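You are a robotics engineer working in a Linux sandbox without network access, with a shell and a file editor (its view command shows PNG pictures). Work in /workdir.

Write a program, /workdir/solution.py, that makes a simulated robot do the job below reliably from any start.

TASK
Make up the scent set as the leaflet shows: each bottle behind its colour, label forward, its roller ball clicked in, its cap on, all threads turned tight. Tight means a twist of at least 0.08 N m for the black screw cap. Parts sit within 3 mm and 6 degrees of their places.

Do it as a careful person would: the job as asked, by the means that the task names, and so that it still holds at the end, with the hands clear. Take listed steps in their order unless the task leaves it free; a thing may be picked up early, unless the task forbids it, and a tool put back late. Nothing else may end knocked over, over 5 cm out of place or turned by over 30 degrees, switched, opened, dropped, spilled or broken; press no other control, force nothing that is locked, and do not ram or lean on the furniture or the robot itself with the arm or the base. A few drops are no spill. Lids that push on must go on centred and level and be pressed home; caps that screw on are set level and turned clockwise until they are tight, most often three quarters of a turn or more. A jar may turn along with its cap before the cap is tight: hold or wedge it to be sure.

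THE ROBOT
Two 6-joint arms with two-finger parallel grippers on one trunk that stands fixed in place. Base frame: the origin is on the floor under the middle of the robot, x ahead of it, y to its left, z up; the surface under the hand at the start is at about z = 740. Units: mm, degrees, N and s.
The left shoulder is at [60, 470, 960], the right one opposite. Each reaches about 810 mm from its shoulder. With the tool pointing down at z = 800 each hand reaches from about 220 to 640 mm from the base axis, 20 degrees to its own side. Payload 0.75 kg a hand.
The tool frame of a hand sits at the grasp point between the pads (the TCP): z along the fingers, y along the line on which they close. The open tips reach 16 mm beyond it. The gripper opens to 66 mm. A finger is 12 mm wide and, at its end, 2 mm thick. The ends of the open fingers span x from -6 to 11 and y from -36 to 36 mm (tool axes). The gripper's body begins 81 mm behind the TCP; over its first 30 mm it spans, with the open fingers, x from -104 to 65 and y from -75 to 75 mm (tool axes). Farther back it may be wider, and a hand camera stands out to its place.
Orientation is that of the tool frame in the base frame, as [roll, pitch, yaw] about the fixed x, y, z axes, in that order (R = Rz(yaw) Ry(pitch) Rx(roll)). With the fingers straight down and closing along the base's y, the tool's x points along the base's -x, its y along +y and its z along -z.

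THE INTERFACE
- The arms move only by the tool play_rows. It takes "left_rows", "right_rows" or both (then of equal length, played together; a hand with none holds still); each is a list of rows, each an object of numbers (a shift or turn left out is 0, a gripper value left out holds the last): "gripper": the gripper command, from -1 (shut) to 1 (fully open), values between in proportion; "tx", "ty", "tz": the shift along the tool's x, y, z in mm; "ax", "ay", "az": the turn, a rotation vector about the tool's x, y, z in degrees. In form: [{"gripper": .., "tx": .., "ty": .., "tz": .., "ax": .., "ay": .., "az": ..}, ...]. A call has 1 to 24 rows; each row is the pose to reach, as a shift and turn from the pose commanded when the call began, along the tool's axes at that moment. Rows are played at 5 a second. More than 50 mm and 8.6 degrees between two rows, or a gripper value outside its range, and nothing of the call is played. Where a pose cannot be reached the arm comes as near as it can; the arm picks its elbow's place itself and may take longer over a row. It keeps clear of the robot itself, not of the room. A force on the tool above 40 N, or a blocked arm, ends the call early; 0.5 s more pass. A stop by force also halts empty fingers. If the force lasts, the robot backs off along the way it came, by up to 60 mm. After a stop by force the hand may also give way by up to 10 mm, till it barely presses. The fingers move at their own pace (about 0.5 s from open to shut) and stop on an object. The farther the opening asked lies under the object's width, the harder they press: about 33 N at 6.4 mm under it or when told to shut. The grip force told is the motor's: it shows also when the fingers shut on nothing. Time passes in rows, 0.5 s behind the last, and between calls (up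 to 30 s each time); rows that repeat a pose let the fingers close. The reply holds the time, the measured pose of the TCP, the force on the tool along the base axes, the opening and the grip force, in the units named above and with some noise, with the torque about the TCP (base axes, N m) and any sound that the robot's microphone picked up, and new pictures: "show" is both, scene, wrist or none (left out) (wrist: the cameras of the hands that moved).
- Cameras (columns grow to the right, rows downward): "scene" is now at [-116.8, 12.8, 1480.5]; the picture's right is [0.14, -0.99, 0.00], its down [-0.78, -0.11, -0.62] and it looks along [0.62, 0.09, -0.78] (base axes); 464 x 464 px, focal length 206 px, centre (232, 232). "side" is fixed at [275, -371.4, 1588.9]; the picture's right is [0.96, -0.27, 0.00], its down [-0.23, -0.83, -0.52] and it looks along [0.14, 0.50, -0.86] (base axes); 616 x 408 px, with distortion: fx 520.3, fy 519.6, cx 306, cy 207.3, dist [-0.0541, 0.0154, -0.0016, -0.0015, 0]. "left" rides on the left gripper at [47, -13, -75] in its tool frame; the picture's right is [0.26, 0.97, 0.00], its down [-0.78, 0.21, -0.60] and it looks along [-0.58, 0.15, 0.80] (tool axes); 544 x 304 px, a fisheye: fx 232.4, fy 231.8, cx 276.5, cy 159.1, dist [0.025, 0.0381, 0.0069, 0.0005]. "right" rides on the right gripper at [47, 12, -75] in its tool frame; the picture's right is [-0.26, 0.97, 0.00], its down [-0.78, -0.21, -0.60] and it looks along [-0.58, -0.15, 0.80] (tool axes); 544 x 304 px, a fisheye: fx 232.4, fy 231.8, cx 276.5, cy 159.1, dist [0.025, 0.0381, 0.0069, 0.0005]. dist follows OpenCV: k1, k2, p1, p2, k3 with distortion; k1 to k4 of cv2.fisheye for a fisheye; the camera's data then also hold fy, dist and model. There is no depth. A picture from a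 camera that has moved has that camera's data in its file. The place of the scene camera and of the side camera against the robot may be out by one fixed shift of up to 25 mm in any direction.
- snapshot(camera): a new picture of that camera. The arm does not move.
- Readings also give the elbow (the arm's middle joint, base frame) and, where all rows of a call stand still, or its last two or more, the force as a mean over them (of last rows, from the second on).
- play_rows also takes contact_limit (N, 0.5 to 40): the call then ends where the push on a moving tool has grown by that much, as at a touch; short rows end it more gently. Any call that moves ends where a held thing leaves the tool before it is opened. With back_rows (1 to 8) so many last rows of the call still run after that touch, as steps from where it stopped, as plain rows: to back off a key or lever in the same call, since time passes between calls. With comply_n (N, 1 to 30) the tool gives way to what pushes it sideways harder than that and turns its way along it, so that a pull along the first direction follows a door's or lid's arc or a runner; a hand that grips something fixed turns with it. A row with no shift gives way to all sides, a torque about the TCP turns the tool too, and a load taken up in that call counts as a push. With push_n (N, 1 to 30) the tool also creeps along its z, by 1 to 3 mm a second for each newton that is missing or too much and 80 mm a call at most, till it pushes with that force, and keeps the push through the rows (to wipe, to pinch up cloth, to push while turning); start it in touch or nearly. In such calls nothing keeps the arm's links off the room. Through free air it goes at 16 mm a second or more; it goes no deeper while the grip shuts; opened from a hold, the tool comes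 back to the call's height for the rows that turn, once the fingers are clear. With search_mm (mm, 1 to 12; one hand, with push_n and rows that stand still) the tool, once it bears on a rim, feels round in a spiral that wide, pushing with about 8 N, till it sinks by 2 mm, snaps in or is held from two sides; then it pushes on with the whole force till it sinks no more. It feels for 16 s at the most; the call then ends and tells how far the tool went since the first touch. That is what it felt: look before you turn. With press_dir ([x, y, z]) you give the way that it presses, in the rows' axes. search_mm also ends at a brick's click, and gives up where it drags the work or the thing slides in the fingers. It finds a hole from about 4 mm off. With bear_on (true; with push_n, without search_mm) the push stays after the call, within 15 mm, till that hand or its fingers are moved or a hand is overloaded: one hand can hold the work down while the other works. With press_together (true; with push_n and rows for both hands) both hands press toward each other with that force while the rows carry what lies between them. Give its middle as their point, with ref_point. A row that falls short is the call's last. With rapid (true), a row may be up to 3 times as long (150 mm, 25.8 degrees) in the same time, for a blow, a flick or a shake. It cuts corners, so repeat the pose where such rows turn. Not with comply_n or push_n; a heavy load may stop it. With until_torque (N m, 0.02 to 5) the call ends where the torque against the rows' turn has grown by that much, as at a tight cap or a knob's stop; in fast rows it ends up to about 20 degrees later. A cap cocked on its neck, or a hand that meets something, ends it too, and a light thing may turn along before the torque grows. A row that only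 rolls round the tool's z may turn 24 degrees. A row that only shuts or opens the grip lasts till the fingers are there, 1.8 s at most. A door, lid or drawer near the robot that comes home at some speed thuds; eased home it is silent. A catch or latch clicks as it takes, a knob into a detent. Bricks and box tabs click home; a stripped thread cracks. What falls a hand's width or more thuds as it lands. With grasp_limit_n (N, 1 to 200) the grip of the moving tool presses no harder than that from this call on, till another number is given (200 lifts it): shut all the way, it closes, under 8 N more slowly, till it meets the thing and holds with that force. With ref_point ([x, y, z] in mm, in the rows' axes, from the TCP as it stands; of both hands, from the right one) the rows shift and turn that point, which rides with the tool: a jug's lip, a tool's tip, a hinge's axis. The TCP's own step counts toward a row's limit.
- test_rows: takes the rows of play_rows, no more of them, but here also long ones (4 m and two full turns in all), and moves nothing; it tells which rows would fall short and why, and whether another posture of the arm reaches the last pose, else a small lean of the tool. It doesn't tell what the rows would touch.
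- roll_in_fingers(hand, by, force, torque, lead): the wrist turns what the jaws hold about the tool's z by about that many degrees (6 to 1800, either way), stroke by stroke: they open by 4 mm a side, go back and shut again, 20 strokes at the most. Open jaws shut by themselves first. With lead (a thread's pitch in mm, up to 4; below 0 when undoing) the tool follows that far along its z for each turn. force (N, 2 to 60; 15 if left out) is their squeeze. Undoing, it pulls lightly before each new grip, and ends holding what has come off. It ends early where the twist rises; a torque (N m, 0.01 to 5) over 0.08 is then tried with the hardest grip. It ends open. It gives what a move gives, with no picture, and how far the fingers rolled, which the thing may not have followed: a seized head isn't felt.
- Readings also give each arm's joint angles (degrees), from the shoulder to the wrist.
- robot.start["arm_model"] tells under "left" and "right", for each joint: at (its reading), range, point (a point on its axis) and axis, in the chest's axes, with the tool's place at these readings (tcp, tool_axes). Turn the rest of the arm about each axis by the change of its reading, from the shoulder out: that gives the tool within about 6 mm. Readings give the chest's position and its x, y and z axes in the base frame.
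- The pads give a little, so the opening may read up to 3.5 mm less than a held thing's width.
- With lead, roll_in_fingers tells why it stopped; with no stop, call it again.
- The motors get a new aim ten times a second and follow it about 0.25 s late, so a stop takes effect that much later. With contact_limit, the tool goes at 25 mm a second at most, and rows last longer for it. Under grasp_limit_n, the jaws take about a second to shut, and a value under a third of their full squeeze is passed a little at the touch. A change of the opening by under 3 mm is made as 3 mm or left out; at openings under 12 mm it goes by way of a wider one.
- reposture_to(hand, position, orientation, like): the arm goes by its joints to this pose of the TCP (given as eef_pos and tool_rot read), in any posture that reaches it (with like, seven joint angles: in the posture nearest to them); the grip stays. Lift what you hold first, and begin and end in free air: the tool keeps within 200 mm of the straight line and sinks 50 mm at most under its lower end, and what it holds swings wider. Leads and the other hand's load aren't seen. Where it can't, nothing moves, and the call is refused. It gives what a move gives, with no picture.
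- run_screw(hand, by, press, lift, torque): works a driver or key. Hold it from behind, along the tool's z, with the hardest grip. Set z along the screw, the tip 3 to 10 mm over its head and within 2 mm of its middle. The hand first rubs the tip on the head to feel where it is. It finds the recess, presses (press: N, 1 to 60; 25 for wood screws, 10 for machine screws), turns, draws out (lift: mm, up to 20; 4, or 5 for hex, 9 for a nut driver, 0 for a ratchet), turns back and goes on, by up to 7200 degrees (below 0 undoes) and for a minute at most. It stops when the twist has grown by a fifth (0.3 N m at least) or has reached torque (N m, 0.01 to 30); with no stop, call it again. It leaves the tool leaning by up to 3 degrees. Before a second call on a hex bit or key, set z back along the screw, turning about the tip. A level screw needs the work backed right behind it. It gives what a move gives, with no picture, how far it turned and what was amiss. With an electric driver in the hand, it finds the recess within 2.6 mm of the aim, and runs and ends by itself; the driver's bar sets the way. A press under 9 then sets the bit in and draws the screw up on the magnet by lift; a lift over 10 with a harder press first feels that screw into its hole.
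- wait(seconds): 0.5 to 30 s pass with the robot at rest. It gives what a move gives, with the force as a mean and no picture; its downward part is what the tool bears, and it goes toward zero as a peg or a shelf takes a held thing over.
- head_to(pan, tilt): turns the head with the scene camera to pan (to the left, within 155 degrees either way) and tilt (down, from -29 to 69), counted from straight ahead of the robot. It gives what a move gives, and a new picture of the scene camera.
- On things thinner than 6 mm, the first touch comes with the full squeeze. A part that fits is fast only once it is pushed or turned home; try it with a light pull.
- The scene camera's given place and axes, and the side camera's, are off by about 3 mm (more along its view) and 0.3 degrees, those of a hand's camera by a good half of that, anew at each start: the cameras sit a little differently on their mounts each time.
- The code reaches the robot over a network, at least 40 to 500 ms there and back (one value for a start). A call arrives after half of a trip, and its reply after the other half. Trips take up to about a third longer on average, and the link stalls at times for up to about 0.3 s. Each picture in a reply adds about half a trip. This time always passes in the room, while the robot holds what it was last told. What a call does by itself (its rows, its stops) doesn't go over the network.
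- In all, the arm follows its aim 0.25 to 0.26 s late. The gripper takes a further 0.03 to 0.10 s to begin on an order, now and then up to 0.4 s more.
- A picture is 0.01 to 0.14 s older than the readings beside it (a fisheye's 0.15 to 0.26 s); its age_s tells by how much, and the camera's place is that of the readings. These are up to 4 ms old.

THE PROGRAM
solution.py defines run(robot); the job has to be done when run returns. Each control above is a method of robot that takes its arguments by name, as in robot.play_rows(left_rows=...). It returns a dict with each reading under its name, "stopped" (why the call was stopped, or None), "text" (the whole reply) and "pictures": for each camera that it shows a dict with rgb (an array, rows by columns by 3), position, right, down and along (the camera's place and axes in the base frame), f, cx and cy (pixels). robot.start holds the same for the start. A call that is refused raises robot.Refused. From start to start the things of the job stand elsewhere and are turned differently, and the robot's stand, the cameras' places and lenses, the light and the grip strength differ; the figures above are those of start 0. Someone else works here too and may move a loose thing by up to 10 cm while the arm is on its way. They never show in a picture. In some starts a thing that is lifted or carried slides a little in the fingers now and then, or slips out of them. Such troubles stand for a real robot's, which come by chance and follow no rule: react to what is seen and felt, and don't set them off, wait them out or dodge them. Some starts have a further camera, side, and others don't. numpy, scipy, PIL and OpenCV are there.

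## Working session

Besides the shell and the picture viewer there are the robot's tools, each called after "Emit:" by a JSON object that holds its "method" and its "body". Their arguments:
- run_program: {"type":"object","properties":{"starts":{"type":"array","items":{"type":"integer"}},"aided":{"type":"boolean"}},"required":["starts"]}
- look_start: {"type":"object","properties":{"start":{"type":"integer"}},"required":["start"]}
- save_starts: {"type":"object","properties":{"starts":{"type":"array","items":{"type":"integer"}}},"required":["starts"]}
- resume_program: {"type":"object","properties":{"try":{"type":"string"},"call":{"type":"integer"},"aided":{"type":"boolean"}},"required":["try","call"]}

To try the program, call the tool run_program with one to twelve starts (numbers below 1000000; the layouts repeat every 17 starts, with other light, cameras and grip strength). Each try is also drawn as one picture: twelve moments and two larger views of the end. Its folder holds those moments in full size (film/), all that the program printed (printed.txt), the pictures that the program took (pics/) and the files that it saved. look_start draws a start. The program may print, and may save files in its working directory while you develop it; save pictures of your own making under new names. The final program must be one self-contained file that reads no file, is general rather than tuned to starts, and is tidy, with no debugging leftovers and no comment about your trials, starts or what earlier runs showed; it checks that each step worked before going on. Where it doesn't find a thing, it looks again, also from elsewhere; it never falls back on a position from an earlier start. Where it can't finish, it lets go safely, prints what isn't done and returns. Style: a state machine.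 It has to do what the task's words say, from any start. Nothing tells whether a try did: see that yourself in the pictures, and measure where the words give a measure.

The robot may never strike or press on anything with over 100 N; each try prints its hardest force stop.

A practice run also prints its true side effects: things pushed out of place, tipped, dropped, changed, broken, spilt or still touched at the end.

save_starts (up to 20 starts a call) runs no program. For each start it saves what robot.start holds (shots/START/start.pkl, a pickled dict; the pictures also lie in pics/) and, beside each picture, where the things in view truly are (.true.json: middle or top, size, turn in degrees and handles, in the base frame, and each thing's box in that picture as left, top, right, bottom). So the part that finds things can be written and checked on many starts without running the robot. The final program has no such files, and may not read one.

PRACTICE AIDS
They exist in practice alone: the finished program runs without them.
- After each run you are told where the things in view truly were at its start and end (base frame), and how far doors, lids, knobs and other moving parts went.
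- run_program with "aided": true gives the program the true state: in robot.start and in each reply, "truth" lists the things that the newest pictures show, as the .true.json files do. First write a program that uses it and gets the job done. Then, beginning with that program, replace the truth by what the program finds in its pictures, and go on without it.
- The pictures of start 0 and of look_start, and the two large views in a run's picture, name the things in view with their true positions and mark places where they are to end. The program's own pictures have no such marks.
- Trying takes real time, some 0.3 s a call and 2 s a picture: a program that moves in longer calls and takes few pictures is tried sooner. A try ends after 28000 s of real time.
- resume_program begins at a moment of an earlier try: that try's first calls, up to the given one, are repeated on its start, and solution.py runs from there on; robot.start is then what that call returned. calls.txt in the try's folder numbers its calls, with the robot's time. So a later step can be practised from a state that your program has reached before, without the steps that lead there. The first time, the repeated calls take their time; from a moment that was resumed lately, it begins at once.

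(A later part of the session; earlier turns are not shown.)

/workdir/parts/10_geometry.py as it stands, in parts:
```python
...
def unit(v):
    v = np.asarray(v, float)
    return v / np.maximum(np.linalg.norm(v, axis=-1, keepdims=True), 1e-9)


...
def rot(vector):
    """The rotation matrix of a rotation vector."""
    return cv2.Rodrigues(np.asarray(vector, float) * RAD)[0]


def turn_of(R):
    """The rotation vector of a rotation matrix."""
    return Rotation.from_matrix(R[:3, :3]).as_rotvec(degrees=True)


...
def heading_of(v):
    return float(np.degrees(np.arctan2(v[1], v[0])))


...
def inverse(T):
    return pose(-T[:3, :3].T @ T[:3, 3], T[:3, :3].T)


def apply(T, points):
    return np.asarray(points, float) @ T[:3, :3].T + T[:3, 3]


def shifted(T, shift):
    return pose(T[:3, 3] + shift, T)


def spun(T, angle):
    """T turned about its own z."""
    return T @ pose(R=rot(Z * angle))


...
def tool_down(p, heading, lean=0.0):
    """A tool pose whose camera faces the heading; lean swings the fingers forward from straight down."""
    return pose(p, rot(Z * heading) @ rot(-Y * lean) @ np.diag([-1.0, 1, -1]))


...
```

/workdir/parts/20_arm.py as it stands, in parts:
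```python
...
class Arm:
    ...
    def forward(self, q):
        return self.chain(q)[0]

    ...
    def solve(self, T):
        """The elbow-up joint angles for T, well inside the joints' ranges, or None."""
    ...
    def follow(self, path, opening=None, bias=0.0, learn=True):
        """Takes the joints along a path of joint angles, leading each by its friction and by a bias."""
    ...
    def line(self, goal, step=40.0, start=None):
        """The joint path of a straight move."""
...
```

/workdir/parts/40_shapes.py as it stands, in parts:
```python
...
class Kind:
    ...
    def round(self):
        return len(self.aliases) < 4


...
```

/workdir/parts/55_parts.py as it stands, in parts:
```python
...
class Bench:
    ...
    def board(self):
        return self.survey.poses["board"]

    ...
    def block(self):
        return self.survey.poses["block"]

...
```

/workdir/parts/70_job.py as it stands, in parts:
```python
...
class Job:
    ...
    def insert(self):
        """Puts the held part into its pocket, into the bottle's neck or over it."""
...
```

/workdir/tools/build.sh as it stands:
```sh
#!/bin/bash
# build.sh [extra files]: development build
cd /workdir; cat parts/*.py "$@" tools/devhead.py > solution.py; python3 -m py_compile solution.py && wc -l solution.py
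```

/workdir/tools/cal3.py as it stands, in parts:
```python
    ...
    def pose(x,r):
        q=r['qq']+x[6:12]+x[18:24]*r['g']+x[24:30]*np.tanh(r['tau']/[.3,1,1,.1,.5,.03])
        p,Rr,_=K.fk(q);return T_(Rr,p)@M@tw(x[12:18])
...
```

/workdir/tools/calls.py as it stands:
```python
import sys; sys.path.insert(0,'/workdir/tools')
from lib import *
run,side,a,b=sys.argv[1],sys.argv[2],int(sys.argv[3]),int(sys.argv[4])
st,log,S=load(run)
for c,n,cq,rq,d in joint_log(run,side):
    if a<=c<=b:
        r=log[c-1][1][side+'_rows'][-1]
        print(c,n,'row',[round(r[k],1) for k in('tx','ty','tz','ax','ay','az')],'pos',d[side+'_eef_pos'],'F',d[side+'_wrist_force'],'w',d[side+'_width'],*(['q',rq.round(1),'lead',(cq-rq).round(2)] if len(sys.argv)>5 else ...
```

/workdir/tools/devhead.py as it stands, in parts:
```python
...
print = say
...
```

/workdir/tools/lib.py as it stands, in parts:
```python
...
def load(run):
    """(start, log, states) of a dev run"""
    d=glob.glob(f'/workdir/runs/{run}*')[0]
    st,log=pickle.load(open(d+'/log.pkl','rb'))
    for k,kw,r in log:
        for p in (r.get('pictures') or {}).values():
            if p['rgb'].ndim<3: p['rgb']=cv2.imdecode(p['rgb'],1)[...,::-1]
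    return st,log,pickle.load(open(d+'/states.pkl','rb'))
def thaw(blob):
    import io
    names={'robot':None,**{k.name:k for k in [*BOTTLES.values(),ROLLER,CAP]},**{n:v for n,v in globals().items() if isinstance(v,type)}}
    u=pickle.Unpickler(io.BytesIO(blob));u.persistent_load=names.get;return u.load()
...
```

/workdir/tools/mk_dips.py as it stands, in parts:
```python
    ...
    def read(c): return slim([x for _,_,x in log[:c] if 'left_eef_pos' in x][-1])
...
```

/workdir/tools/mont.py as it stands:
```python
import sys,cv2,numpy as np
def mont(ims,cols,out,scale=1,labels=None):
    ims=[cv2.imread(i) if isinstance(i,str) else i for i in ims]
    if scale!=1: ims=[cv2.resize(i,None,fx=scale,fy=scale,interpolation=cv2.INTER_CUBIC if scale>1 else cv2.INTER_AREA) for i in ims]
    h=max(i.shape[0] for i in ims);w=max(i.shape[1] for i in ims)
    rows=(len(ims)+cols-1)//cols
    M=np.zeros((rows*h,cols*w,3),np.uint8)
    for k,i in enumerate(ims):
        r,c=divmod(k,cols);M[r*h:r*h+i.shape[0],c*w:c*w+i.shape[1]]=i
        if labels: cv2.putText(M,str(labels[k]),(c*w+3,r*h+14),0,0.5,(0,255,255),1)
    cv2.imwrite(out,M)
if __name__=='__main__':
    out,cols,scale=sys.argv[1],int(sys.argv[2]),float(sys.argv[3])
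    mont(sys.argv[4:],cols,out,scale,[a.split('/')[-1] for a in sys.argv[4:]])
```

```bash
cd /workdir && python3 tools/calls.py 026_start179 left 93 100 q | sed 's/row.*pos/pos/' | cut -c1-190; python3 - <<'EOF'
import sys; sys.path.insert(0,'/workdir/tools')
from lib import *
st,log=pickle.load(open('/workdir/runs/026_start179/log.pkl','rb'));S=pickle.load(open('/workdir/runs/026_start179/states.pkl','rb'))
job=thaw([s for s in S if s[0]<=96][-1][2]);a=job.arms[0];print(a.sag,a.friction,a.command-a.reading)
for c in (85,87,89,92,94,96,99):
    print(c,[(t['name'][:6],[int(x) for x in t['centre']],t.get('tilt')) for t in log[c-1][2].get('truth',[]) if 'bottle' in t['name']])
C=a.forward(a.command)
for c in (97,98):
    for r in log[c-1][1]['left_rows']:
        T=C@pose([r.get(x,0) for x in('tx','ty','tz')],rot([r.get(x,0) for x in('ax','ay','az')]));print(c,T[:3,3].round(),end=' ')
    C=T
EOF
```

```text
93 11 pos [247.9, -32.5, 874.0] F [0.7, -1.8, 4.4] w 65.9 q [70.  40.8 63.5 -1.3 74.3 72.5] lead [ 0.55  0.41  0.18  0.21 -0.06  3.38]
95 21 pos [273.7, -18.5, 873.8] F [-5.5, 13.9, 0.0] w 65.9 q [ 67.   40.9  63.5  -1.8  75.4 -70.8] lead [ 0.12 -0.11  0.76  0.43 -0.67  2.38]
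97 24 pos [377.7, 241.2, 842.5] F [9.2, -9.4, -4.9] w 40.0 q [ 43.5  25.2 100.3 -16.6  66.7  87.8] lead [ 0.87 -2.78  3.59  0.27 -0.62  3.67]
98 8 pos [371.7, 321.7, 840.2] F [9.0, -6.5, -5.7] w 40.0 q [ 36.4  20.3 111.  -21.4  64.7 135.8] lead [ 0.98 -3.    4.34  0.4  -0.87  4.06]
100 24 pos [373.6, 391.3, 881.0] F [9.7, -2.5, -3.4] w 65.9 q [ 10.2   6.7 118.3   7.3  60.2 -48.6] lead [-0.4  -4.79  5.58 -0.11 -1.94  2.29]
[-2.09  0.68 -0.29 -0.38  0.21 -1.51] [0.1  0.15 0.27 0.13 0.25 0.44] [-2.2   0.83 -0.56 -0.5   0.45 -1.95]
85 [('pink s', [381, 345, 790], 0), ('green ', [478, 280, 790], 0), ('purple', [389, 271, 790], 0), ('orange', [469, 370, 790], 0)]
87 [('pink s', [381, 345, 790], 0), ('green ', [478, 280, 790], 0), ('purple', [389, 271, 790], 0), ('orange', [469, 370, 790], 0)]
89 [('pink s', [381, 345, 790], 0), ('green ', [478, 280, 790], 0), ('purple', [389, 271, 790], 0), ('orange', [469, 370, 790], 0)]
92 [('pink s', [381, 345, 790], 0), ('green ', [478, 280, 790], 0), ('purple', [389, 271, 790], 0), ('orange', [469, 370, 790], 0)]
94 [('pink s', [381, 345, 790], 0), ('green ', [478, 280, 790], 0), ('purple', [389, 271, 790], 0), ('orange', [469, 370, 790], 0)]
96 [('pink s', [381, 345, 790], 0), ('green ', [478, 280, 790], 0), ('purple', [389, 271, 790], 0), ('orange', [469, 370, 790], 0)]
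99 [('pink s', [383, 421, 760], 106), ('green ', [478, 280, 790], 0), ('purple', [373, 301, 767], 90), ('orange', [469, 370, 790], 0)]
97 [298.  -4. 868.] 97 [302.   1. 868.] 97 [310.  11. 867.] 97 [318.  22. 866.] 97 [325.  32. 865.] 97 [332.  43. 864.] 97 [338.  54. 863.] 97 [345.  65. 862.] 97 [351.  76. 861.] 97 [356.  87. 861.] 97 [361.  98. 860.] 97 [366. 110. 859.] 97 [371. 122. 858.] 97 [375. 133. 858.] 97 [379. 145. 857.] 97 [382. 157. 856.] 97 [385. 169. 856.] 97 [388. 181. 855.] 97 [390. 193. 854.] 97 [392. 205. 854.] 97 [393. 217. 853.] 97 [394. 229. 853.] 97 [395. 240. 852.] 97 [396. 252. 852.] 98 [396. 264. 851.] 98 [395. 276. 851.] 98 [395. 288. 850.] 98 [394. 299. 850.] 98 [392. 311. 850.] 98 [391. 322. 849.] 98 [388. 334. 849.] 98 [388. 334. 849.] 
```

```bash
cd /workdir && f=$(grep -l "def resync" runs/*/solution.py | tail -1); echo $f; grep -A14 "def resync" $f; grep -l "reposture_to" runs/*/calls.txt | tr '\n' ' '; python3 - <<'EOF'
import sys; sys.path.insert(0,'/workdir/tools')
from lib import *
A=[]
for n in (170,172,173,174,176,180,181,183,184):
    for s in pickle.load(open(f'/workdir/runs/026_start{n}/states.pkl','rb'))[3::3]:
        A.append(thaw(s[2]).hand.arm.sag)
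A=np.array(A);print(A.mean(0),A.std(0),np.abs(A).max(0))
for d in sorted(glob.glob('/workdir/runs/026_*')):
    st,log=pickle.load(open(d+'/log.pkl','rb'))
    for c,(k,kw,r) in enumerate(log):
        t=[l for l in r.get('text','').split('\n') if not l.startswith(('left_','right_','chest','head','time','heard')) and 'allow a turn' not in l and k!='snapshot' and 'torque grew' not in l and 'mean' not in l]
        if t: print(d[-3:],c+1,[x[:200] for x in t])
EOF
```

```text
runs/025_start1/solution.py
    def resync(self):
        """Makes the robot's command known again, after a call that moved it by itself. Only in free air."""
        T = self.forward(self.reading)
        angles = Rotation.from_matrix(T[:3, :3]).as_euler("xyz", degrees=True)
        like = np.insert(self.reading, 2, 0).tolist()
        self.command = self.reading.copy()
        self.read(self.robot.reposture_to(hand=self.side, position=T[:3, 3].tolist(), orientation=angles.tolist(), like=like))


# ---------------------------------------------------------------- pictures

HUES = {"blue": (216, 17, 0.2), "green": (145, 38, 0.2), "purple": (260, 26, 0.19),  # middle, spread, least saturation
        "pink": (336, 28, 0.15), "orange": (24, 16, 0.55), "wood": (33, 16, 0.22)}
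TINTS = {"like pink": (0.52, 0.32, 0.39), "like green": (0.2, 0.42, 0.27), "like purple": (0.3, 0.23, 0.45),
         "like orange": (0.57, 0.33, 0.14)}
runs/005_start5/calls.txt runs/006_start5/calls.txt [-0.02 -0.45  0.06  0.07 -0.09  0.02] [0.14 0.28 0.3  0.42 0.24 0.3 ] [0.93 1.51 1.68 1.3  1.17 1.37]
172 630 ['stops so far: 1, the hardest at 65 N', 'stopped in row 5 (right hand): the force on the tool passed its limit at 65 N (the readings are from after the stop); the commanded pose is now the measured one']
172 631 ['stops so far: 1, the hardest at 65 N']
172 632 ['stops so far: 1, the hardest at 65 N']
172 633 ['stops so far: 1, the hardest at 65 N']
172 634 ['stops so far: 1, the hardest at 65 N']
172 635 ['stops so far: 1, the hardest at 65 N']
172 637 ['stops so far: 1, the hardest at 65 N']
172 638 ['stops so far: 1, the hardest at 65 N']
172 640 ['stops so far: 1, the hardest at 65 N']
172 642 ['stops so far: 1, the hardest at 65 N']
172 644 ['stops so far: 1, the hardest at 65 N']
172 646 ['stops so far: 1, the hardest at 65 N']
172 647 ['stops so far: 1, the hardest at 65 N']
172 649 ['stops so far: 1, the hardest at 65 N']
172 651 ['stops so far: 1, the hardest at 65 N']
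172 653 ['stops so far: 1, the hardest at 65 N']
172 654 ['stops so far: 1, the hardest at 65 N']
172 655 ['stops so far: 1, the hardest at 65 N']
172 657 ['stops so far: 1, the hardest at 65 N']
172 658 ['stops so far: 1, the hardest at 65 N']
172 660 ['stops so far: 1, the hardest at 65 N']
172 662 ['stops so far: 1, the hardest at 65 N']
172 663 ['stops so far: 1, the hardest at 65 N']
172 665 ['stops so far: 1, the hardest at 65 N']
172 667 ['stops so far: 1, the hardest at 65 N']
172 669 ['stops so far: 1, the hardest at 65 N']
172 670 ['stops so far: 1, the hardest at 65 N']
172 672 ['stops so far: 1, the hardest at 65 N']
172 674 ['stops so far: 1, the hardest at 65 N']
172 676 ["right hand out of reach, approached as far as the arm can: row 11 (row 11: the arm would meet the robot's body; short by 6.0 mm and 1.0 degrees)", 'stops so far: 1, the hardest at 65 N']
172 677 ['stops so far: 1, the hardest at 65 N']
172 678 ["right hand out of reach, approached as far as the arm can: row 3 (row 3: the arm would meet the robot's body; short by 38.0 mm and 6.0 degrees)", 'stops so far: 1, the hardest at 65 N']
172 679 ['stops so far: 1, the hardest at 65 N']
172 680 ["right hand out of reach, approached as far as the arm can: row 3 (row 3: the arm would meet the robot's body; short by 41.0 mm and 5.0 degrees)", 'stops so far: 1, the hardest at 65 N']
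172 681 ['stops so far: 1, the hardest at 65 N']
172 682 ["right hand out of reach, approached as far as the arm can: row 2 (row 2: the arm would meet the robot's body; short by 37.0 mm and 3.0 degrees)", 'stops so far: 1, the hardest at 65 N']
172 683 ['stops so far: 1, the hardest at 65 N']
172 684 ["right hand out of reach, approached as far as the arm can: row 2 (row 2: the arm would meet the robot's body; short by 36.0 mm and 3.0 degrees)", 'stops so far: 1, the hardest at 65 N']
172 685 ['stops so far: 1, the hardest at 65 N']
172 686 ["right hand out of reach, approached as far as the arm can: row 2 (row 2: the arm would meet the robot's body; short by 36.0 mm and 3.0 degrees)", 'stops so far: 1, the hardest at 65 N']
172 687 ['stops so far: 1, the hardest at 65 N']
172 688 ['stops so far: 1, the hardest at 65 N']
177 386 ['stops so far: 1, the hardest at 40 N', 'stopped in row 2 (right hand): the force on the tool passed its limit at 40 N (the readings are from after the stop); the commanded pose is now the measured one']
177 387 ['stops so far: 1, the hardest at 40 N']
177 388 ['stops so far: 1, the hardest at 40 N']
177 389 ['stops so far: 1, the hardest at 40 N']
177 390 ['stops so far: 1, the hardest at 40 N']
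177 392 ['stops so far: 1, the hardest at 40 N']
177 393 ['stops so far: 1, the hardest at 40 N']
177 394 ['stops so far: 1, the hardest at 40 N']
177 395 ['stops so far: 1, the hardest at 40 N']
177 396 ['stops so far: 1, the hardest at 40 N']
177 397 ['stops so far: 1, the hardest at 40 N']
177 398 ['stops so far: 1, the hardest at 40 N']
177 399 ['stops so far: 1, the hardest at 40 N']
177 400 ['stops so far: 1, the hardest at 40 N']
177 402 ['stops so far: 1, the hardest at 40 N']
177 403 ['stops so far: 1, the hardest at 40 N']
177 405 ['stops so far: 1, the hardest at 40 N']
177 406 ['stops so far: 1, the hardest at 40 N']
177 407 ['stops so far: 1, the hardest at 40 N']
177 408 ['stops so far: 1, the hardest at 40 N']
177 409 ['stops so far: 1, the hardest at 40 N']
177 410 ['stops so far: 1, the hardest at 40 N']
177 411 ['stops so far: 1, the hardest at 40 N']
177 413 ['stops so far: 1, the hardest at 40 N']
177 415 ['stops so far: 1, the hardest at 40 N']
177 416 ['stops so far: 1, the hardest at 40 N']
177 417 ['stops so far: 1, the hardest at 40 N']
177 418 ['stops so far: 1, the hardest at 40 N']
177 420 ['stops so far: 1, the hardest at 40 N']
177 421 ['stops so far: 1, the hardest at 40 N']
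177 422 ['stops so far: 1, the hardest at 40 N']
177 423 ['stops so far: 1, the hardest at 40 N']
177 424 ['stops so far: 1, the hardest at 40 N']
177 425 ['stops so far: 1, the hardest at 40 N']
177 426 ['stops so far: 1, the hardest at 40 N']
177 428 ['stops so far: 1, the hardest at 40 N']
177 429 ['stops so far: 1, the hardest at 40 N']
177 430 ['stops so far: 1, the hardest at 40 N']
177 431 ['stops so far: 1, the hardest at 40 N']
177 433 ['stops so far: 1, the hardest at 40 N']
177 434 ['stops so far: 1, the hardest at 40 N']
177 435 ['stops so far: 1, the hardest at 40 N']
177 436 ['stops so far: 1, the hardest at 40 N']
177 437 ['stops so far: 1, the hardest at 40 N']
177 439 ['stops so far: 1, the hardest at 40 N']
177 441 ['stops so far: 1, the hardest at 40 N']
177 442 ['stops so far: 1, the hardest at 40 N']
177 443 ['stops so far: 1, the hardest at 40 N']
177 444 ['stops so far: 1, the hardest at 40 N']
177 446 ['stops so far: 1, the hardest at 40 N']
177 447 ['stops so far: 1, the hardest at 40 N']
177 448 ['stops so far: 1, the hardest at 40 N']
177 449 ['stops so far: 1, the hardest at 40 N']
177 450 ['stops so far: 1, the hardest at 40 N']
177 451 ['stops so far: 1, the hardest at 40 N']
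177 453 ['stops so far: 1, the hardest at 40 N']
177 454 ['stops so far: 1, the hardest at 40 N']
177 456 ['stops so far: 1, the hardest at 40 N']
177 457 ['stops so far: 1, the hardest at 40 N']
177 458 ['stops so far: 1, the hardest at 40 N']
177 459 ['stops so far: 1, the hardest at 40 N']
177 460 ['stops so far: 1, the hardest at 40 N']
177 461 ['stops so far: 1, the hardest at 40 N']
177 462 ['stops so far: 1, the hardest at 40 N']
177 463 ['stops so far: 1, the hardest at 40 N']
177 465 ['stops so far: 1, the hardest at 40 N']
177 467 ['stops so far: 1, the hardest at 40 N']
177 468 ['stops so far: 1, the hardest at 40 N']
177 469 ['stops so far: 1, the hardest at 40 N']
177 470 ['stops so far: 1, the hardest at 40 N']
177 472 ['stops so far: 1, the hardest at 40 N']
177 473 ['stops so far: 1, the hardest at 40 N']
177 474 ['stops so far: 1, the hardest at 40 N']
177 475 ['stops so far: 1, the hardest at 40 N']
177 476 ['stops so far: 1, the hardest at 40 N']
177 477 ['stops so far: 1, the hardest at 40 N']
177 478 ['stops so far: 1, the hardest at 40 N']
177 479 ['stops so far: 1, the hardest at 40 N']
177 480 ['stops so far: 1, the hardest at 40 N']
177 482 ['stops so far: 1, the hardest at 40 N']
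177 483 ['stops so far: 1, the hardest at 40 N']
177 485 ['stops so far: 1, the hardest at 40 N']
177 486 ['stops so far: 1, the hardest at 40 N']
177 487 ['stops so far: 1, the hardest at 40 N']
177 488 ['stops so far: 1, the hardest at 40 N']
177 489 ['stops so far: 1, the hardest at 40 N']
177 490 ['stops so far: 1, the hardest at 40 N']
177 492 ['stops so far: 1, the hardest at 40 N']
177 494 ['stops so far: 1, the hardest at 40 N']
177 495 ['stops so far: 1, the hardest at 40 N']
177 496 ['stops so far: 1, the hardest at 40 N']
177 497 ['stops so far: 1, the hardest at 40 N']
177 498 ['stops so far: 1, the hardest at 40 N']
177 499 ['stops so far: 1, the hardest at 40 N']
177 500 ['stops so far: 1, the hardest at 40 N']
177 502 ['stops so far: 1, the hardest at 40 N']
177 503 ['stops so far: 1, the hardest at 40 N']
177 504 ['stops so far: 1, the hardest at 40 N']
177 505 ['stops so far: 1, the hardest at 40 N']
177 506 ['stops so far: 1, the hardest at 40 N']
177 507 ['stops so far: 1, the hardest at 40 N']
177 508 ['stops so far: 1, the hardest at 40 N']
177 509 ['stops so far: 1, the hardest at 40 N']
177 511 ['stops so far: 1, the hardest at 40 N']
177 513 ['stops so far: 1, the hardest at 40 N']
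177 514 ['stops so far: 1, the hardest at 40 N']
177 515 ['stops so far: 1, the hardest at 40 N']
177 516 ['stops so far: 1, the hardest at 40 N']
177 517 ['stops so far: 1, the hardest at 40 N']
177 518 ['stops so far: 1, the hardest at 40 N']
177 519 ['stops so far: 1, the hardest at 40 N']
177 520 ['stops so far: 1, the hardest at 40 N']
177 521 ['stops so far: 1, the hardest at 40 N']
177 522 ['stops so far: 1, the hardest at 40 N']
177 523 ['stops so far: 1, the hardest at 40 N']
177 525 ['stops so far: 1, the hardest at 40 N']
177 526 ['stops so far: 1, the hardest at 40 N']
177 528 ['stops so far: 1, the hardest at 40 N']
177 529 ['stops so far: 1, the hardest at 40 N']
177 530 ['stops so far: 1, the hardest at 40 N']
177 531 ['stops so far: 1, the hardest at 40 N']
177 532 ['stops so far: 1, the hardest at 40 N']
177 533 ['stops so far: 1, the hardest at 40 N']
177 534 ['stops so far: 1, the hardest at 40 N']
177 535 ['stops so far: 1, the hardest at 40 N']
177 536 ['stops so far: 1, the hardest at 40 N']
177 538 ['stops so far: 1, the hardest at 40 N']
177 540 ['stops so far: 1, the hardest at 40 N']
177 541 ['stops so far: 1, the hardest at 40 N']
177 542 ['stops so far: 1, the hardest at 40 N']
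177 543 ['stops so far: 1, the hardest at 40 N']
177 544 ['stops so far: 1, the hardest at 40 N']
177 545 ['stops so far: 1, the hardest at 40 N']
177 546 ['stops so far: 1, the hardest at 40 N']
177 547 ['stops so far: 1, the hardest at 40 N']
177 548 ['stops so far: 1, the hardest at 40 N']
177 550 ['stops so far: 1, the hardest at 40 N']
177 551 ['stops so far: 1, the hardest at 40 N']
177 552 ['stops so far: 1, the hardest at 40 N']
177 553 ['stops so far: 1, the hardest at 40 N']
177 554 ['stops so far: 1, the hardest at 40 N']
177 555 ['stops so far: 1, the hardest at 40 N']
177 556 ['stops so far: 1, the hardest at 40 N']
177 557 ['stops so far: 1, the hardest at 40 N']
177 558 ['stops so far: 1, the hardest at 40 N']
177 559 ['stops so far: 1, the hardest at 40 N']
177 561 ['stops so far: 1, the hardest at 40 N']
177 562 ['stops so far: 1, the hardest at 40 N']
177 563 ['stops so far: 1, the hardest at 40 N']
177 564 ['stops so far: 1, the hardest at 40 N']
177 565 ['stops so far: 1, the hardest at 40 N']
177 566 ['stops so far: 1, the hardest at 40 N']
177 567 ['stops so far: 1, the hardest at 40 N']
177 569 ['stops so far: 1, the hardest at 40 N']
177 570 ['stops so far: 1, the hardest at 40 N']
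177 571 ['stops so far: 1, the hardest at 40 N']
177 572 ['stops so far: 1, the hardest at 40 N']
177 573 ['stops so far: 1, the hardest at 40 N']
177 574 ['stops so far: 1, the hardest at 40 N']
177 575 ['stops so far: 1, the hardest at 40 N']
177 576 ['stops so far: 1, the hardest at 40 N']
177 577 ['stops so far: 1, the hardest at 40 N']
177 578 ['stops so far: 2, the hardest at 40 N', 'stopped in row 2 (right hand): the force on the tool passed its limit at 40 N (the readings are from after the stop); the commanded pose is now the measured one']
177 579 ['stops so far: 2, the hardest at 40 N']
177 580 ['stops so far: 2, the hardest at 40 N']
177 581 ['stops so far: 2, the hardest at 40 N']
177 582 ['stops so far: 2, the hardest at 40 N']
177 584 ['stops so far: 2, the hardest at 40 N']
177 585 ['stops so far: 2, the hardest at 40 N']
177 586 ['stops so far: 2, the hardest at 40 N']
177 587 ['stops so far: 2, the hardest at 40 N']
177 588 ['stops so far: 2, the hardest at 40 N']
177 589 ['stops so far: 2, the hardest at 40 N']
177 590 ['stops so far: 2, the hardest at 40 N']
177 591 ['stops so far: 2, the hardest at 40 N']
177 592 ['stops so far: 2, the hardest at 40 N']
177 593 ['stops so far: 2, the hardest at 40 N']
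177 594 ['stops so far: 2, the hardest at 40 N']
177 595 ['stops so far: 2, the hardest at 40 N']
177 596 ['stops so far: 2, the hardest at 40 N']
177 598 ['stops so far: 2, the hardest at 40 N']
177 599 ['stops so far: 2, the hardest at 40 N']
177 601 ['stops so far: 2, the hardest at 40 N']
177 602 ['stops so far: 2, the hardest at 40 N']
177 603 ['stops so far: 2, the hardest at 40 N']
177 604 ['stops so far: 2, the hardest at 40 N']
177 605 ['stops so far: 2, the hardest at 40 N']
177 606 ['stops so far: 2, the hardest at 40 N']
177 607 ['stops so far: 2, the hardest at 40 N']
177 608 ['stops so far: 2, the hardest at 40 N']
177 609 ['stops so far: 2, the hardest at 40 N']
177 610 ['stops so far: 2, the hardest at 40 N']
177 611 ['stops so far: 2, the hardest at 40 N']
177 612 ['stops so far: 2, the hardest at 40 N']
177 613 ['stops so far: 2, the hardest at 40 N']
177 614 ['stops so far: 2, the hardest at 40 N']
177 616 ['stops so far: 2, the hardest at 40 N']
177 617 ['stops so far: 2, the hardest at 40 N']
177 619 ['stops so far: 2, the hardest at 40 N']
177 620 ['stops so far: 2, the hardest at 40 N']
177 621 ['stops so far: 2, the hardest at 40 N']
177 622 ['stops so far: 2, the hardest at 40 N']
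177 623 ['stops so far: 2, the hardest at 40 N']
177 624 ['stops so far: 2, the hardest at 40 N']
177 625 ['stops so far: 2, the hardest at 40 N']
177 626 ['stops so far: 2, the hardest at 40 N']
177 627 ['stops so far: 2, the hardest at 40 N']
177 628 ['stops so far: 2, the hardest at 40 N']
177 629 ['stops so far: 2, the hardest at 40 N']
177 630 ['stops so far: 2, the hardest at 40 N']
177 631 ['stops so far: 2, the hardest at 40 N']
177 632 ['stops so far: 2, the hardest at 40 N']
177 634 ['stops so far: 2, the hardest at 40 N']
177 635 ['stops so far: 2, the hardest at 40 N']
< truncated lines 274-523 >
...r: 1, the hardest at 40 N']
180 282 ['stops so far: 1, the hardest at 40 N']
180 283 ['stops so far: 1, the hardest at 40 N']
180 284 ['stops so far: 1, the hardest at 40 N']
180 285 ['stops so far: 1, the hardest at 40 N']
180 286 ['stops so far: 1, the hardest at 40 N']
180 287 ['stops so far: 1, the hardest at 40 N']
180 288 ['stops so far: 1, the hardest at 40 N']
180 290 ['stops so far: 1, the hardest at 40 N']
180 291 ['stops so far: 1, the hardest at 40 N']
180 292 ['stops so far: 1, the hardest at 40 N']
180 293 ['stops so far: 1, the hardest at 40 N']
180 294 ['stops so far: 1, the hardest at 40 N']
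180 295 ['stops so far: 1, the hardest at 40 N']
180 296 ['stops so far: 1, the hardest at 40 N']
180 297 ['stops so far: 1, the hardest at 40 N']
180 298 ['stops so far: 1, the hardest at 40 N']
180 300 ['stops so far: 1, the hardest at 40 N']
180 301 ['stops so far: 1, the hardest at 40 N']
180 303 ['stops so far: 1, the hardest at 40 N']
180 304 ['stops so far: 1, the hardest at 40 N']
180 305 ['stops so far: 1, the hardest at 40 N']
180 306 ['stops so far: 1, the hardest at 40 N']
180 307 ['stops so far: 1, the hardest at 40 N']
180 309 ['stops so far: 1, the hardest at 40 N']
180 311 ['stops so far: 1, the hardest at 40 N']
180 312 ['stops so far: 1, the hardest at 40 N']
180 313 ['stops so far: 1, the hardest at 40 N']
180 314 ['stops so far: 1, the hardest at 40 N']
180 316 ['stops so far: 1, the hardest at 40 N']
180 317 ['stops so far: 1, the hardest at 40 N']
180 318 ['stops so far: 1, the hardest at 40 N']
180 319 ['stops so far: 1, the hardest at 40 N']
180 320 ['stops so far: 1, the hardest at 40 N']
180 321 ['stops so far: 1, the hardest at 40 N']
180 322 ['stops so far: 1, the hardest at 40 N']
180 323 ['stops so far: 1, the hardest at 40 N']
180 324 ['stops so far: 1, the hardest at 40 N']
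180 325 ['stops so far: 1, the hardest at 40 N']
180 326 ['stops so far: 1, the hardest at 40 N']
180 328 ['stops so far: 1, the hardest at 40 N']
180 329 ['stops so far: 1, the hardest at 40 N']
180 331 ['stops so far: 1, the hardest at 40 N']
180 332 ['stops so far: 1, the hardest at 40 N']
180 333 ['stops so far: 1, the hardest at 40 N']
180 334 ['stops so far: 1, the hardest at 40 N']
180 335 ['stops so far: 1, the hardest at 40 N']
180 336 ['stops so far: 1, the hardest at 40 N']
180 337 ['stops so far: 1, the hardest at 40 N']
180 339 ['stops so far: 1, the hardest at 40 N']
180 341 ['stops so far: 1, the hardest at 40 N']
180 342 ['stops so far: 1, the hardest at 40 N']
180 343 ['stops so far: 1, the hardest at 40 N']
180 344 ['stops so far: 1, the hardest at 40 N']
180 345 ['stops so far: 1, the hardest at 40 N']
180 346 ['stops so far: 1, the hardest at 40 N']
180 347 ['stops so far: 1, the hardest at 40 N']
180 348 ['stops so far: 1, the hardest at 40 N']
180 349 ['stops so far: 1, the hardest at 40 N']
180 350 ['stops so far: 1, the hardest at 40 N']
180 351 ['stops so far: 1, the hardest at 40 N']
180 353 ['stops so far: 1, the hardest at 40 N']
180 355 ['stops so far: 1, the hardest at 40 N']
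180 356 ['stops so far: 1, the hardest at 40 N']
180 357 ['stops so far: 1, the hardest at 40 N']
180 358 ['stops so far: 1, the hardest at 40 N']
180 359 ['stops so far: 1, the hardest at 40 N']
180 361 ['stops so far: 1, the hardest at 40 N']
180 362 ['stops so far: 1, the hardest at 40 N']
180 364 ['stops so far: 1, the hardest at 40 N']
180 365 ['stops so far: 1, the hardest at 40 N']
180 366 ['stops so far: 1, the hardest at 40 N']
180 367 ['stops so far: 1, the hardest at 40 N']
180 368 ['stops so far: 1, the hardest at 40 N']
180 369 ['stops so far: 1, the hardest at 40 N']
180 371 ['stops so far: 1, the hardest at 40 N']
180 372 ['stops so far: 1, the hardest at 40 N']
180 373 ['stops so far: 1, the hardest at 40 N']
180 374 ['stops so far: 1, the hardest at 40 N']
180 375 ['stops so far: 1, the hardest at 40 N']
180 376 ['stops so far: 1, the hardest at 40 N']
180 377 ['stops so far: 1, the hardest at 40 N']
180 378 ['stops so far: 1, the hardest at 40 N']
180 379 ['stops so far: 1, the hardest at 40 N']
180 380 ['stops so far: 1, the hardest at 40 N']
180 381 ['stops so far: 1, the hardest at 40 N']
180 382 ['stops so far: 1, the hardest at 40 N']
180 383 ['stops so far: 1, the hardest at 40 N']
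180 384 ['stops so far: 1, the hardest at 40 N']
180 385 ['stops so far: 1, the hardest at 40 N']
180 387 ['stops so far: 1, the hardest at 40 N']
180 388 ['stops so far: 1, the hardest at 40 N']
180 389 ['stops so far: 1, the hardest at 40 N']
180 390 ['stops so far: 1, the hardest at 40 N']
180 391 ['stops so far: 1, the hardest at 40 N']
180 392 ['stops so far: 1, the hardest at 40 N']
180 393 ['stops so far: 1, the hardest at 40 N']
180 394 ['stops so far: 1, the hardest at 40 N']
180 395 ['stops so far: 1, the hardest at 40 N']
180 396 ['stops so far: 1, the hardest at 40 N']
180 397 ['stops so far: 1, the hardest at 40 N']
180 398 ['stops so far: 1, the hardest at 40 N']
180 399 ['stops so far: 1, the hardest at 40 N']
180 401 ['stops so far: 1, the hardest at 40 N']
180 402 ['stops so far: 1, the hardest at 40 N']
180 403 ['stops so far: 1, the hardest at 40 N']
180 404 ['stops so far: 1, the hardest at 40 N']
180 405 ['stops so far: 1, the hardest at 40 N']
180 406 ['stops so far: 1, the hardest at 40 N']
180 407 ['stops so far: 1, the hardest at 40 N']
180 408 ['stops so far: 1, the hardest at 40 N']
180 409 ['stops so far: 1, the hardest at 40 N']
180 410 ['stops so far: 1, the hardest at 40 N']
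180 411 ['stops so far: 1, the hardest at 40 N']
180 412 ['stops so far: 1, the hardest at 40 N']
180 413 ['stops so far: 1, the hardest at 40 N']
180 415 ['stops so far: 1, the hardest at 40 N']
180 417 ['stops so far: 1, the hardest at 40 N']
180 418 ['stops so far: 1, the hardest at 40 N']
180 419 ['stops so far: 1, the hardest at 40 N']
180 420 ['stops so far: 1, the hardest at 40 N']
180 421 ['stops so far: 1, the hardest at 40 N']
180 423 ['stops so far: 1, the hardest at 40 N']
180 424 ['stops so far: 1, the hardest at 40 N']
180 425 ['stops so far: 1, the hardest at 40 N']
180 427 ['stops so far: 1, the hardest at 40 N']
180 428 ['stops so far: 1, the hardest at 40 N']
180 429 ['stops so far: 1, the hardest at 40 N']
180 431 ['stops so far: 1, the hardest at 40 N']
180 432 ['stops so far: 1, the hardest at 40 N']
180 434 ['stops so far: 1, the hardest at 40 N']
180 435 ['stops so far: 1, the hardest at 40 N']
180 436 ['stops so far: 1, the hardest at 40 N']
180 437 ['stops so far: 1, the hardest at 40 N']
180 438 ['stops so far: 1, the hardest at 40 N']
180 440 ['stops so far: 1, the hardest at 40 N']
180 441 ['stops so far: 1, the hardest at 40 N']
180 442 ['stops so far: 1, the hardest at 40 N']
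180 443 ['stops so far: 1, the hardest at 40 N']
180 444 ['stops so far: 1, the hardest at 40 N']
180 445 ['stops so far: 1, the hardest at 40 N']
180 446 ['stops so far: 1, the hardest at 40 N']
180 447 ['stops so far: 1, the hardest at 40 N']
180 448 ['stops so far: 1, the hardest at 40 N']
180 449 ['stops so far: 1, the hardest at 40 N']
180 450 ['stops so far: 1, the hardest at 40 N']
180 451 ['stops so far: 1, the hardest at 40 N']
180 452 ['stops so far: 1, the hardest at 40 N']
180 454 ['stops so far: 1, the hardest at 40 N']
180 455 ['stops so far: 1, the hardest at 40 N']
180 456 ['stops so far: 1, the hardest at 40 N']
180 457 ['stops so far: 1, the hardest at 40 N']
180 458 ['stops so far: 1, the hardest at 40 N']
180 459 ['stops so far: 1, the hardest at 40 N']
180 460 ['stops so far: 1, the hardest at 40 N']
180 461 ['stops so far: 1, the hardest at 40 N']
180 462 ['stops so far: 1, the hardest at 40 N']
180 463 ['stops so far: 1, the hardest at 40 N']
180 464 ['stops so far: 1, the hardest at 40 N']
180 466 ['stops so far: 1, the hardest at 40 N']
180 467 ['stops so far: 1, the hardest at 40 N']
180 468 ['stops so far: 1, the hardest at 40 N']
180 469 ['stops so far: 1, the hardest at 40 N']
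180 470 ['stops so far: 1, the hardest at 40 N']
180 471 ['stops so far: 1, the hardest at 40 N']
180 472 ['stops so far: 1, the hardest at 40 N']
180 473 ['stops so far: 1, the hardest at 40 N']
180 474 ['stops so far: 1, the hardest at 40 N']
180 475 ['stops so far: 1, the hardest at 40 N']
180 476 ['stops so far: 1, the hardest at 40 N']
180 477 ['stops so far: 1, the hardest at 40 N']
180 478 ['stops so far: 1, the hardest at 40 N']
180 479 ['stops so far: 1, the hardest at 40 N']
180 481 ['stops so far: 1, the hardest at 40 N']
180 482 ['stops so far: 1, the hardest at 40 N']
180 483 ['stops so far: 1, the hardest at 40 N']
180 485 ['stops so far: 1, the hardest at 40 N']
180 486 ['stops so far: 1, the hardest at 40 N']
180 487 ['stops so far: 1, the hardest at 40 N']
180 488 ['stops so far: 1, the hardest at 40 N']
180 489 ['stops so far: 1, the hardest at 40 N']
180 490 ['stops so far: 1, the hardest at 40 N']
180 491 ['stops so far: 1, the hardest at 40 N']
180 493 ['stops so far: 1, the hardest at 40 N']
180 494 ['stops so far: 1, the hardest at 40 N']
180 495 ['stops so far: 1, the hardest at 40 N']
180 497 ['stops so far: 1, the hardest at 40 N']
180 498 ['stops so far: 1, the hardest at 40 N']
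180 500 ['stops so far: 1, the hardest at 40 N']
180 501 ['stops so far: 1, the hardest at 40 N']
180 502 ['stops so far: 1, the hardest at 40 N']
180 503 ['stops so far: 1, the hardest at 40 N']
180 504 ['stops so far: 1, the hardest at 40 N']
180 506 ['stops so far: 1, the hardest at 40 N']
180 507 ['stops so far: 1, the hardest at 40 N']
180 508 ['stops so far: 1, the hardest at 40 N']
180 509 ['stops so far: 1, the hardest at 40 N']
180 510 ['stops so far: 1, the hardest at 40 N']
180 511 ['stops so far: 1, the hardest at 40 N']
180 513 ['stops so far: 1, the hardest at 40 N']
180 514 ['stops so far: 1, the hardest at 40 N']
180 515 ['stops so far: 1, the hardest at 40 N']
180 516 ['stops so far: 1, the hardest at 40 N']
180 517 ['stops so far: 1, the hardest at 40 N']
180 518 ['stops so far: 1, the hardest at 40 N']
180 519 ['stops so far: 1, the hardest at 40 N']
180 520 ['stops so far: 1, the hardest at 40 N']
180 521 ['stops so far: 1, the hardest at 40 N']
180 522 ['stops so far: 1, the hardest at 40 N']
180 523 ['stops so far: 1, the hardest at 40 N']
180 525 ['stops so far: 1, the hardest at 40 N']
180 526 ['stops so far: 1, the hardest at 40 N']
180 527 ['stops so far: 1, the hardest at 40 N']
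180 528 ['stops so far: 1, the hardest at 40 N']
180 529 ['stops so far: 1, the hardest at 40 N']
180 530 ['stops so far: 1, the hardest at 40 N']
180 531 ['stops so far: 1, the hardest at 40 N']
180 532 ['stops so far: 1, the hardest at 40 N']
180 533 ['stops so far: 1, the hardest at 40 N']
180 534 ['stops so far: 1, the hardest at 40 N']
180 535 ['stops so far: 1, the hardest at 40 N']
180 537 ['stops so far: 1, the hardest at 40 N']
180 538 ['stops so far: 1, the hardest at 40 N']
180 539 ['stops so far: 1, the hardest at 40 N']
180 540 ['stops so far: 1, the hardest at 40 N']
180 541 ['stops so far: 1, the hardest at 40 N']
180 542 ['stops so far: 1, the hardest at 40 N']
180 543 ['stops so far: 1, the hardest at 40 N']
180 544 ['stops so far: 1, the hardest at 40 N']
180 545 ['stops so far: 1, the hardest at 40 N']
180 546 ['stops so far: 1, the hardest at 40 N']
180 547 ['stops so far: 1, the hardest at 40 N']
180 548 ['stops so far: 1, the hardest at 40 N']
180 550 ['stops so far: 1, the hardest at 40 N']
180 551 ['stops so far: 1, the hardest at 40 N']
180 553 ['stops so far: 1, the hardest at 40 N']
180 554 ['stops so far: 1, the hardest at 40 N']
180 555 ['stops so far: 1, the hardest at 40 N']
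180 556 ['stops so far: 1, the hardest at 40 N']
180 557 ['stops so far: 1, the hardest at 40 N']
180 558 ['stops so far: 1, the hardest at 40 N']
180 559 ['stops so far: 1, the hardest at 40 N']
180 561 ['stops so far: 1, the hardest at 40 N']
180 563 ['stops so far: 1, the hardest at 40 N']
180 564 ['stops so far: 1, the hardest at 40 N']
180 565 ['stops so far: 1, the hardest at 40 N']
180 566 ['stops so far: 1, the hardest at 40 N']
180 567 ['stops so far: 1, the hardest at 40 N']
180 568 ['stops so far: 1, the hardest at 40 N']
180 570 ['stops so far: 1, the hardest at 40 N']
180 571 ['stops so far: 1, the hardest at 40 N']
180 572 ['stops so far: 1, the hardest at 40 N']
180 573 ['stops so far: 1, the hardest at 40 N']
180 574 ['stops so far: 1, the hardest at 40 N']
180 575 ['stops so far: 1, the hardest at 40 N']
180 576 ['stops so far: 1, the hardest at 40 N']
180 578 ['stops so far: 1, the hardest at 40 N']
180 579 ['stops so far: 1, the hardest at 40 N']
180 580 ['stops so far: 1, the hardest at 40 N']
180 582 ['stops so far: 1, the hardest at 40 N']
180 583 ['stops so far: 1, the hardest at 40 N']
180 584 ['stops so far: 1, the hardest at 40 N']
180 585 ['stops so far: 1, the hardest at 40 N']
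180 586 ['stops so far: 1, the hardest at 40 N']
180 587 ['stops so far: 1, the hardest at 40 N']
180 589 ['stops so far: 1, the hardest at 40 N']
180 590 ['stops so far: 1, the hardest at 40 N']
180 591 ['stops so far: 1, the hardest at 40 N']
180 592 ['stops so far: 1, the hardest at 40 N']
180 593 ['stops so far: 1, the hardest at 40 N']
180 594 ['stops so far: 1, the hardest at 40 N']
180 595 ['stops so far: 1, the hardest at 40 N']
180 596 ['stops so far: 1, the hardest at 40 N']
180 597 ['stops so far: 1, the hardest at 40 N']
180 598 ['stops so far: 1, the hardest at 40 N']
180 599 ['stops so far: 1, the hardest at 40 N']
180 601 ['stops so far: 1, the hardest at 40 N']
180 602 ['stops so far: 1, the hardest at 40 N']
180 603 ['stops so far: 1, the hardest at 40 N']
180 604 ['stops so far: 1, the hardest at 40 N']
180 605 ['stops so far: 1, the hardest at 40 N']
180 606 ['stops so far: 1, the hardest at 40 N']
180 607 ['stops so far: 1, the hardest at 40 N']
180 608 ['stops so far: 1, the hardest at 40 N']
180 609 ['stops so far: 1, the hardest at 40 N']
180 610 ['stops so far: 1, the hardest at 40 N']
180 611 ['stops so far: 1, the hardest at 40 N']
180 613 ['stops so far: 1, the hardest at 40 N']
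180 614 ['stops so far: 1, the hardest at 40 N']
180 615 ['stops so far: 1, the hardest at 40 N']
180 616 ['stops so far: 1, the hardest at 40 N']
180 617 ['stops so far: 1, the hardest at 40 N']
180 618 ['stops so far: 1, the hardest at 40 N']
180 619 ['stops so far: 1, the hardest at 40 N']
180 620 ['stops so far: 1, the hardest at 40 N']
180 621 ['stops so far: 1, the hardest at 40 N']
180 622 ['stops so far: 1, the hardest at 40 N']
180 623 ['stops so far: 1, the hardest at 40 N']
180 624 ['stops so far: 1, the hardest at 40 N']
180 625 ['stops so far: 1, the hardest at 40 N']
180 626 ['stops so far: 1, the hardest at 40 N']
180 627 ['stops so far: 1, the hardest at 40 N']
180 628 ['stops so far: 1, the hardest at 40 N']
180 630 ['stops so far: 1, the hardest at 40 N']
184 491 ['stopped in row 2 (right hand): the held thing left the tool; the commanded pose is now the measured one']
```

```bash
cd /workdir && cat > exp/body.py <<'EOF'
def experiment(job, robot):
    rng = np.random.default_rng(0); out = []
    while len(out) < 500:
        arm = job.arms[len(out) % 2]
        p = np.array([rng.uniform(170, 330), arm.sign * rng.uniform(-170, 330), rng.uniform(760, 960)])
        outward = np.cross(unit((p - arm.shoulder) * [1, 1, 0]), Z)
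        R = rot(outward * rng.uniform(-10, 50)) @ tool_down(p, rng.uniform(0, 360), rng.uniform(0, 30))[:3, :3]
        q = arm.solve(pose(p, R))
        if q is None: continue
        back = inverse(arm.forward(arm.command)); rows = []
        mid = q.copy(); mid[0] = 10; first = arm.command.copy(); first[0] = 10
        for c in [first] + list(np.linspace(first, mid, 4)[1:]) + list(np.linspace(mid, q, 5)[1:]):
            step = back @ arm.forward(c); rows.append(dict(zip(("tx", "ty", "tz", "ax", "ay", "az"), np.r_[step[:3, 3], turn_of(step)].round(3).tolist())))
        try: text = robot.test_rows(**{arm.side + "_rows": rows})["text"]
        except robot.Refused as e: text = "refused " + str(e)
        out.append((arm.side, q, text))
    pickle.dump(out, open("body.pkl", "wb"))
    arm = job.arms[1]
    arm.follow(arm.line(shifted(arm.T, [40, -60, -80])))
    for _ in range(2):
        before = arm.reading.copy(); t = robot.time
        T = arm.forward(arm.reading); arm.command = arm.reading.copy()
        r = robot.reposture_to(hand=arm.side, position=T[:3, 3].tolist(), orientation=Rotation.from_matrix(T[:3, :3]).as_euler("xyz", degrees=True).tolist(), like=np.insert(arm.reading, 2, 0).tolist())
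        arm.read(r); print("resync", robot.time - t, arm.reading - before)
        for shift in ([30, 30, -30], [-30, -30, 30]):
            arm.follow(arm.line(spun(shifted(arm.T, shift), shift[0] * 4))); print(arm.command - arm.reading)
EOF
tools/build.sh exp/body.py; cat tools/t_plan.py | head -30
python3 - <<'EOF'
import sys; sys.path.insert(0,'/workdir/tools')
from lib import *
S=pickle.load(open('/workdir/runs/026_start184/states.pkl','rb'))
job=thaw([s for s in S if s[1]=='slide_block'][0][2]);B=job.bench
print(B.board[:3,3],heading_of(B.board[:3,0]),B.block[:3,3],heading_of(B.block[:3,0]))
for p in B.loose:
    if p.kind.round: print(p.kind.name,p.middle,apply(inverse(B.board),p.middle),round(p.tilt),round(heading_of(p.T[:3,2])))
EOF
```

```text
2139 solution.py
exec(open('/workdir/tools/lib.py').read())
def world(n):
    r=fake(n);arms=[Arm(r,s) for s in('left','right')];S=Survey(arms);B=Bench(S);tr=truth(n)
    for t in tr:
        if 'board' in t['name']: S.poses['board']=upright([*t['centre'][:2],753],(t['yaw']+45)%90-45)
        if 'marble' in t['name']: S.poses['block']=upright([*t['centre'][:2],787],t['yaw'])
    for t in tr:
        k=CAP if 'cap' in t['name'] else ROLLER if 'roller' in t['name'] else BOTTLES.get(t['name'].split()[0]) if 'bottle' in t['name'] else None
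        if k and not any(norm((p.middle-t['centre'])[:2])<6 for p in B.loose):
            B.loose.append(Part(k,B.rest_pose(k,t['centre'],t['yaw']+90) if t.get('tilt',0)>45 else spun(B.rest_pose(k,t['centre']),t['yaw'])))
    return arms,S,B,Planner(B,arms)
if __name__=='__main__':
  for n in map(int,sys.argv[1:]):
    arms,S,B,P=world(n);t0=time.time();s=f'{n} {len(B.loose)}p blk {B.block[:2,3].round()} {heading_of(B.block[:3,0]):.0f}:'
    for i in range(4):
        path=P.block_path();g=P.block_grip(path)
        if g is None: s+=' NOGRIP';break
        s+=f' {g[0].side[0]} {g[1][:2,3].round()} l{angle_between(-Z,g[1][:3,2]):.0f} {len(g[3])}/{len(path)}'
        S.poses['block']=upright([*g[3][-1][:2],774 if len(g[3])==len(path) else 787],g[3][-1][2])
        if P.block_is_handy(): break
    s+=' %.0fs |'%(time.time()-t0);t0=time.time()
    for lvl in range(3):
        for c in COLOURS:
            k=[BOTTLES[c],ROLLER,CAP][lvl];ps=sorted([p for p in B.loose if p.kind is k],key=lambda p:p.middle[0])
            if not ps: s+=' -';continue
            p=ps[0];goal=B.block@pose(POCKETS[c]+Z*([0,NECK_TOP-PLUG,SHOULDER][lvl]-POCKET_DEPTH));s+=' '
            for i in range(4):
                m=P.plan(p,goal,B.stacks[c],6.) or P.plan(p,goal,B.stacks[c],2.5)
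                if m is None: s+='NONE';break
                s+=f'{m.arm.side[0]}{angle_between(-Z,m.grip[:3,2]):.0f}';p.T=m.target
[473.99  64.04 751.95] -0.9451083043164407 [395.43  82.97 785.18] -130.54587347882398
cap [ 395.1  -181.03  767.17] [ -74.86 -246.34   15.04] 0 76
cap [ 445.7  -193.64  767.79] [ -24.06 -258.11   15.74] 0 76
cap [ 547.33 -194.94  768.08] [  77.58 -257.74   16.16] 0 76
cap [ 496.51 -182.12  768.06] [  26.55 -245.76   16.08] 0 76
roller ball [ 492.59 -116.4   768.37] [  21.55 -180.12   16.4 ] 0 76
roller ball [ 537.   -118.18  767.03] [  65.98 -181.16   15.12] 0 76
roller ball [ 448.53 -115.54  768.73] [ -22.52 -179.98   16.7 ] 0 76
```

Emit:
{"method": "run_program", "body": {"starts": [1], "aided": true}}

```text
start 1: the program ran to its end; ended at 92 s after 507 calls; force stops 0; side effects: none; picture: runs/027_start1/film.png
truly, at the start (base frame, mm): marble tester block middle [476.0, 85.0, 769.0], turned 153.0 degrees; pink scent bottle middle [474.0, 265.0, 790.0], turned -101.0 degrees; green scent bottle middle [558.0, 184.0, 790.0], turned -89.0 degrees; purple scent bottle middle [468.0, 190.0, 790.0], turned -85.0 degrees; orange scent bottle middle [564.0, 259.0, 790.0], turned -98.0 degrees; roller ball middle [421.0, -162.0, 768.0], turned -94.0 degrees; black screw cap middle [407.0, -226.0, 769.0], turned -94.0 degrees; roller ball middle [465.0, -165.0, 768.0], turned -94.0 degrees; black screw cap middle [456.0, -242.0, 769.0], turned -94.0 degrees; roller ball middle [509.0, -169.0, 768.0], turned -94.0 degrees; black screw cap middle [507.0, -234.0, 769.0], turned -94.0 degrees; roller ball middle [553.0, -172.0, 768.0], turned -94.0 degrees; black screw cap middle [556.0, -249.0, 769.0],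 turned -94.0 degrees; blue work board middle [500.0, 13.0, 752.0], turned -94.0 degrees
truly, at the end (base frame, mm): marble tester block middle [476.0, 85.0, 769.0], turned 153.0 degrees; pink scent bottle middle [474.0, 265.0, 790.0], turned -101.0 degrees; green scent bottle middle [558.0, 184.0, 790.0], turned -89.0 degrees; purple scent bottle middle [468.0, 190.0, 790.0], turned -85.0 degrees; orange scent bottle middle [564.0, 259.0, 790.0], turned -98.0 degrees; roller ball middle [421.0, -162.0, 768.0], turned -94.0 degrees; black screw cap middle [407.0, -226.0, 769.0], turned -94.0 degrees; roller ball middle [465.0, -165.0, 768.0], turned -94.0 degrees; black screw cap middle [456.0, -242.0, 769.0], turned -94.0 degrees; roller ball middle [509.0, -169.0, 768.0], turned -94.0 degrees; black screw cap middle [507.0, -234.0, 769.0], turned -94.0 degrees; roller ball middle [553.0, -172.0, 768.0], turned -94.0 degrees; black screw cap middle [556.0, -249.0, 769.0], turned -94.0 degrees; blue work board middle [500.0, 13.0, 752.0], turned -94.0 degrees
```

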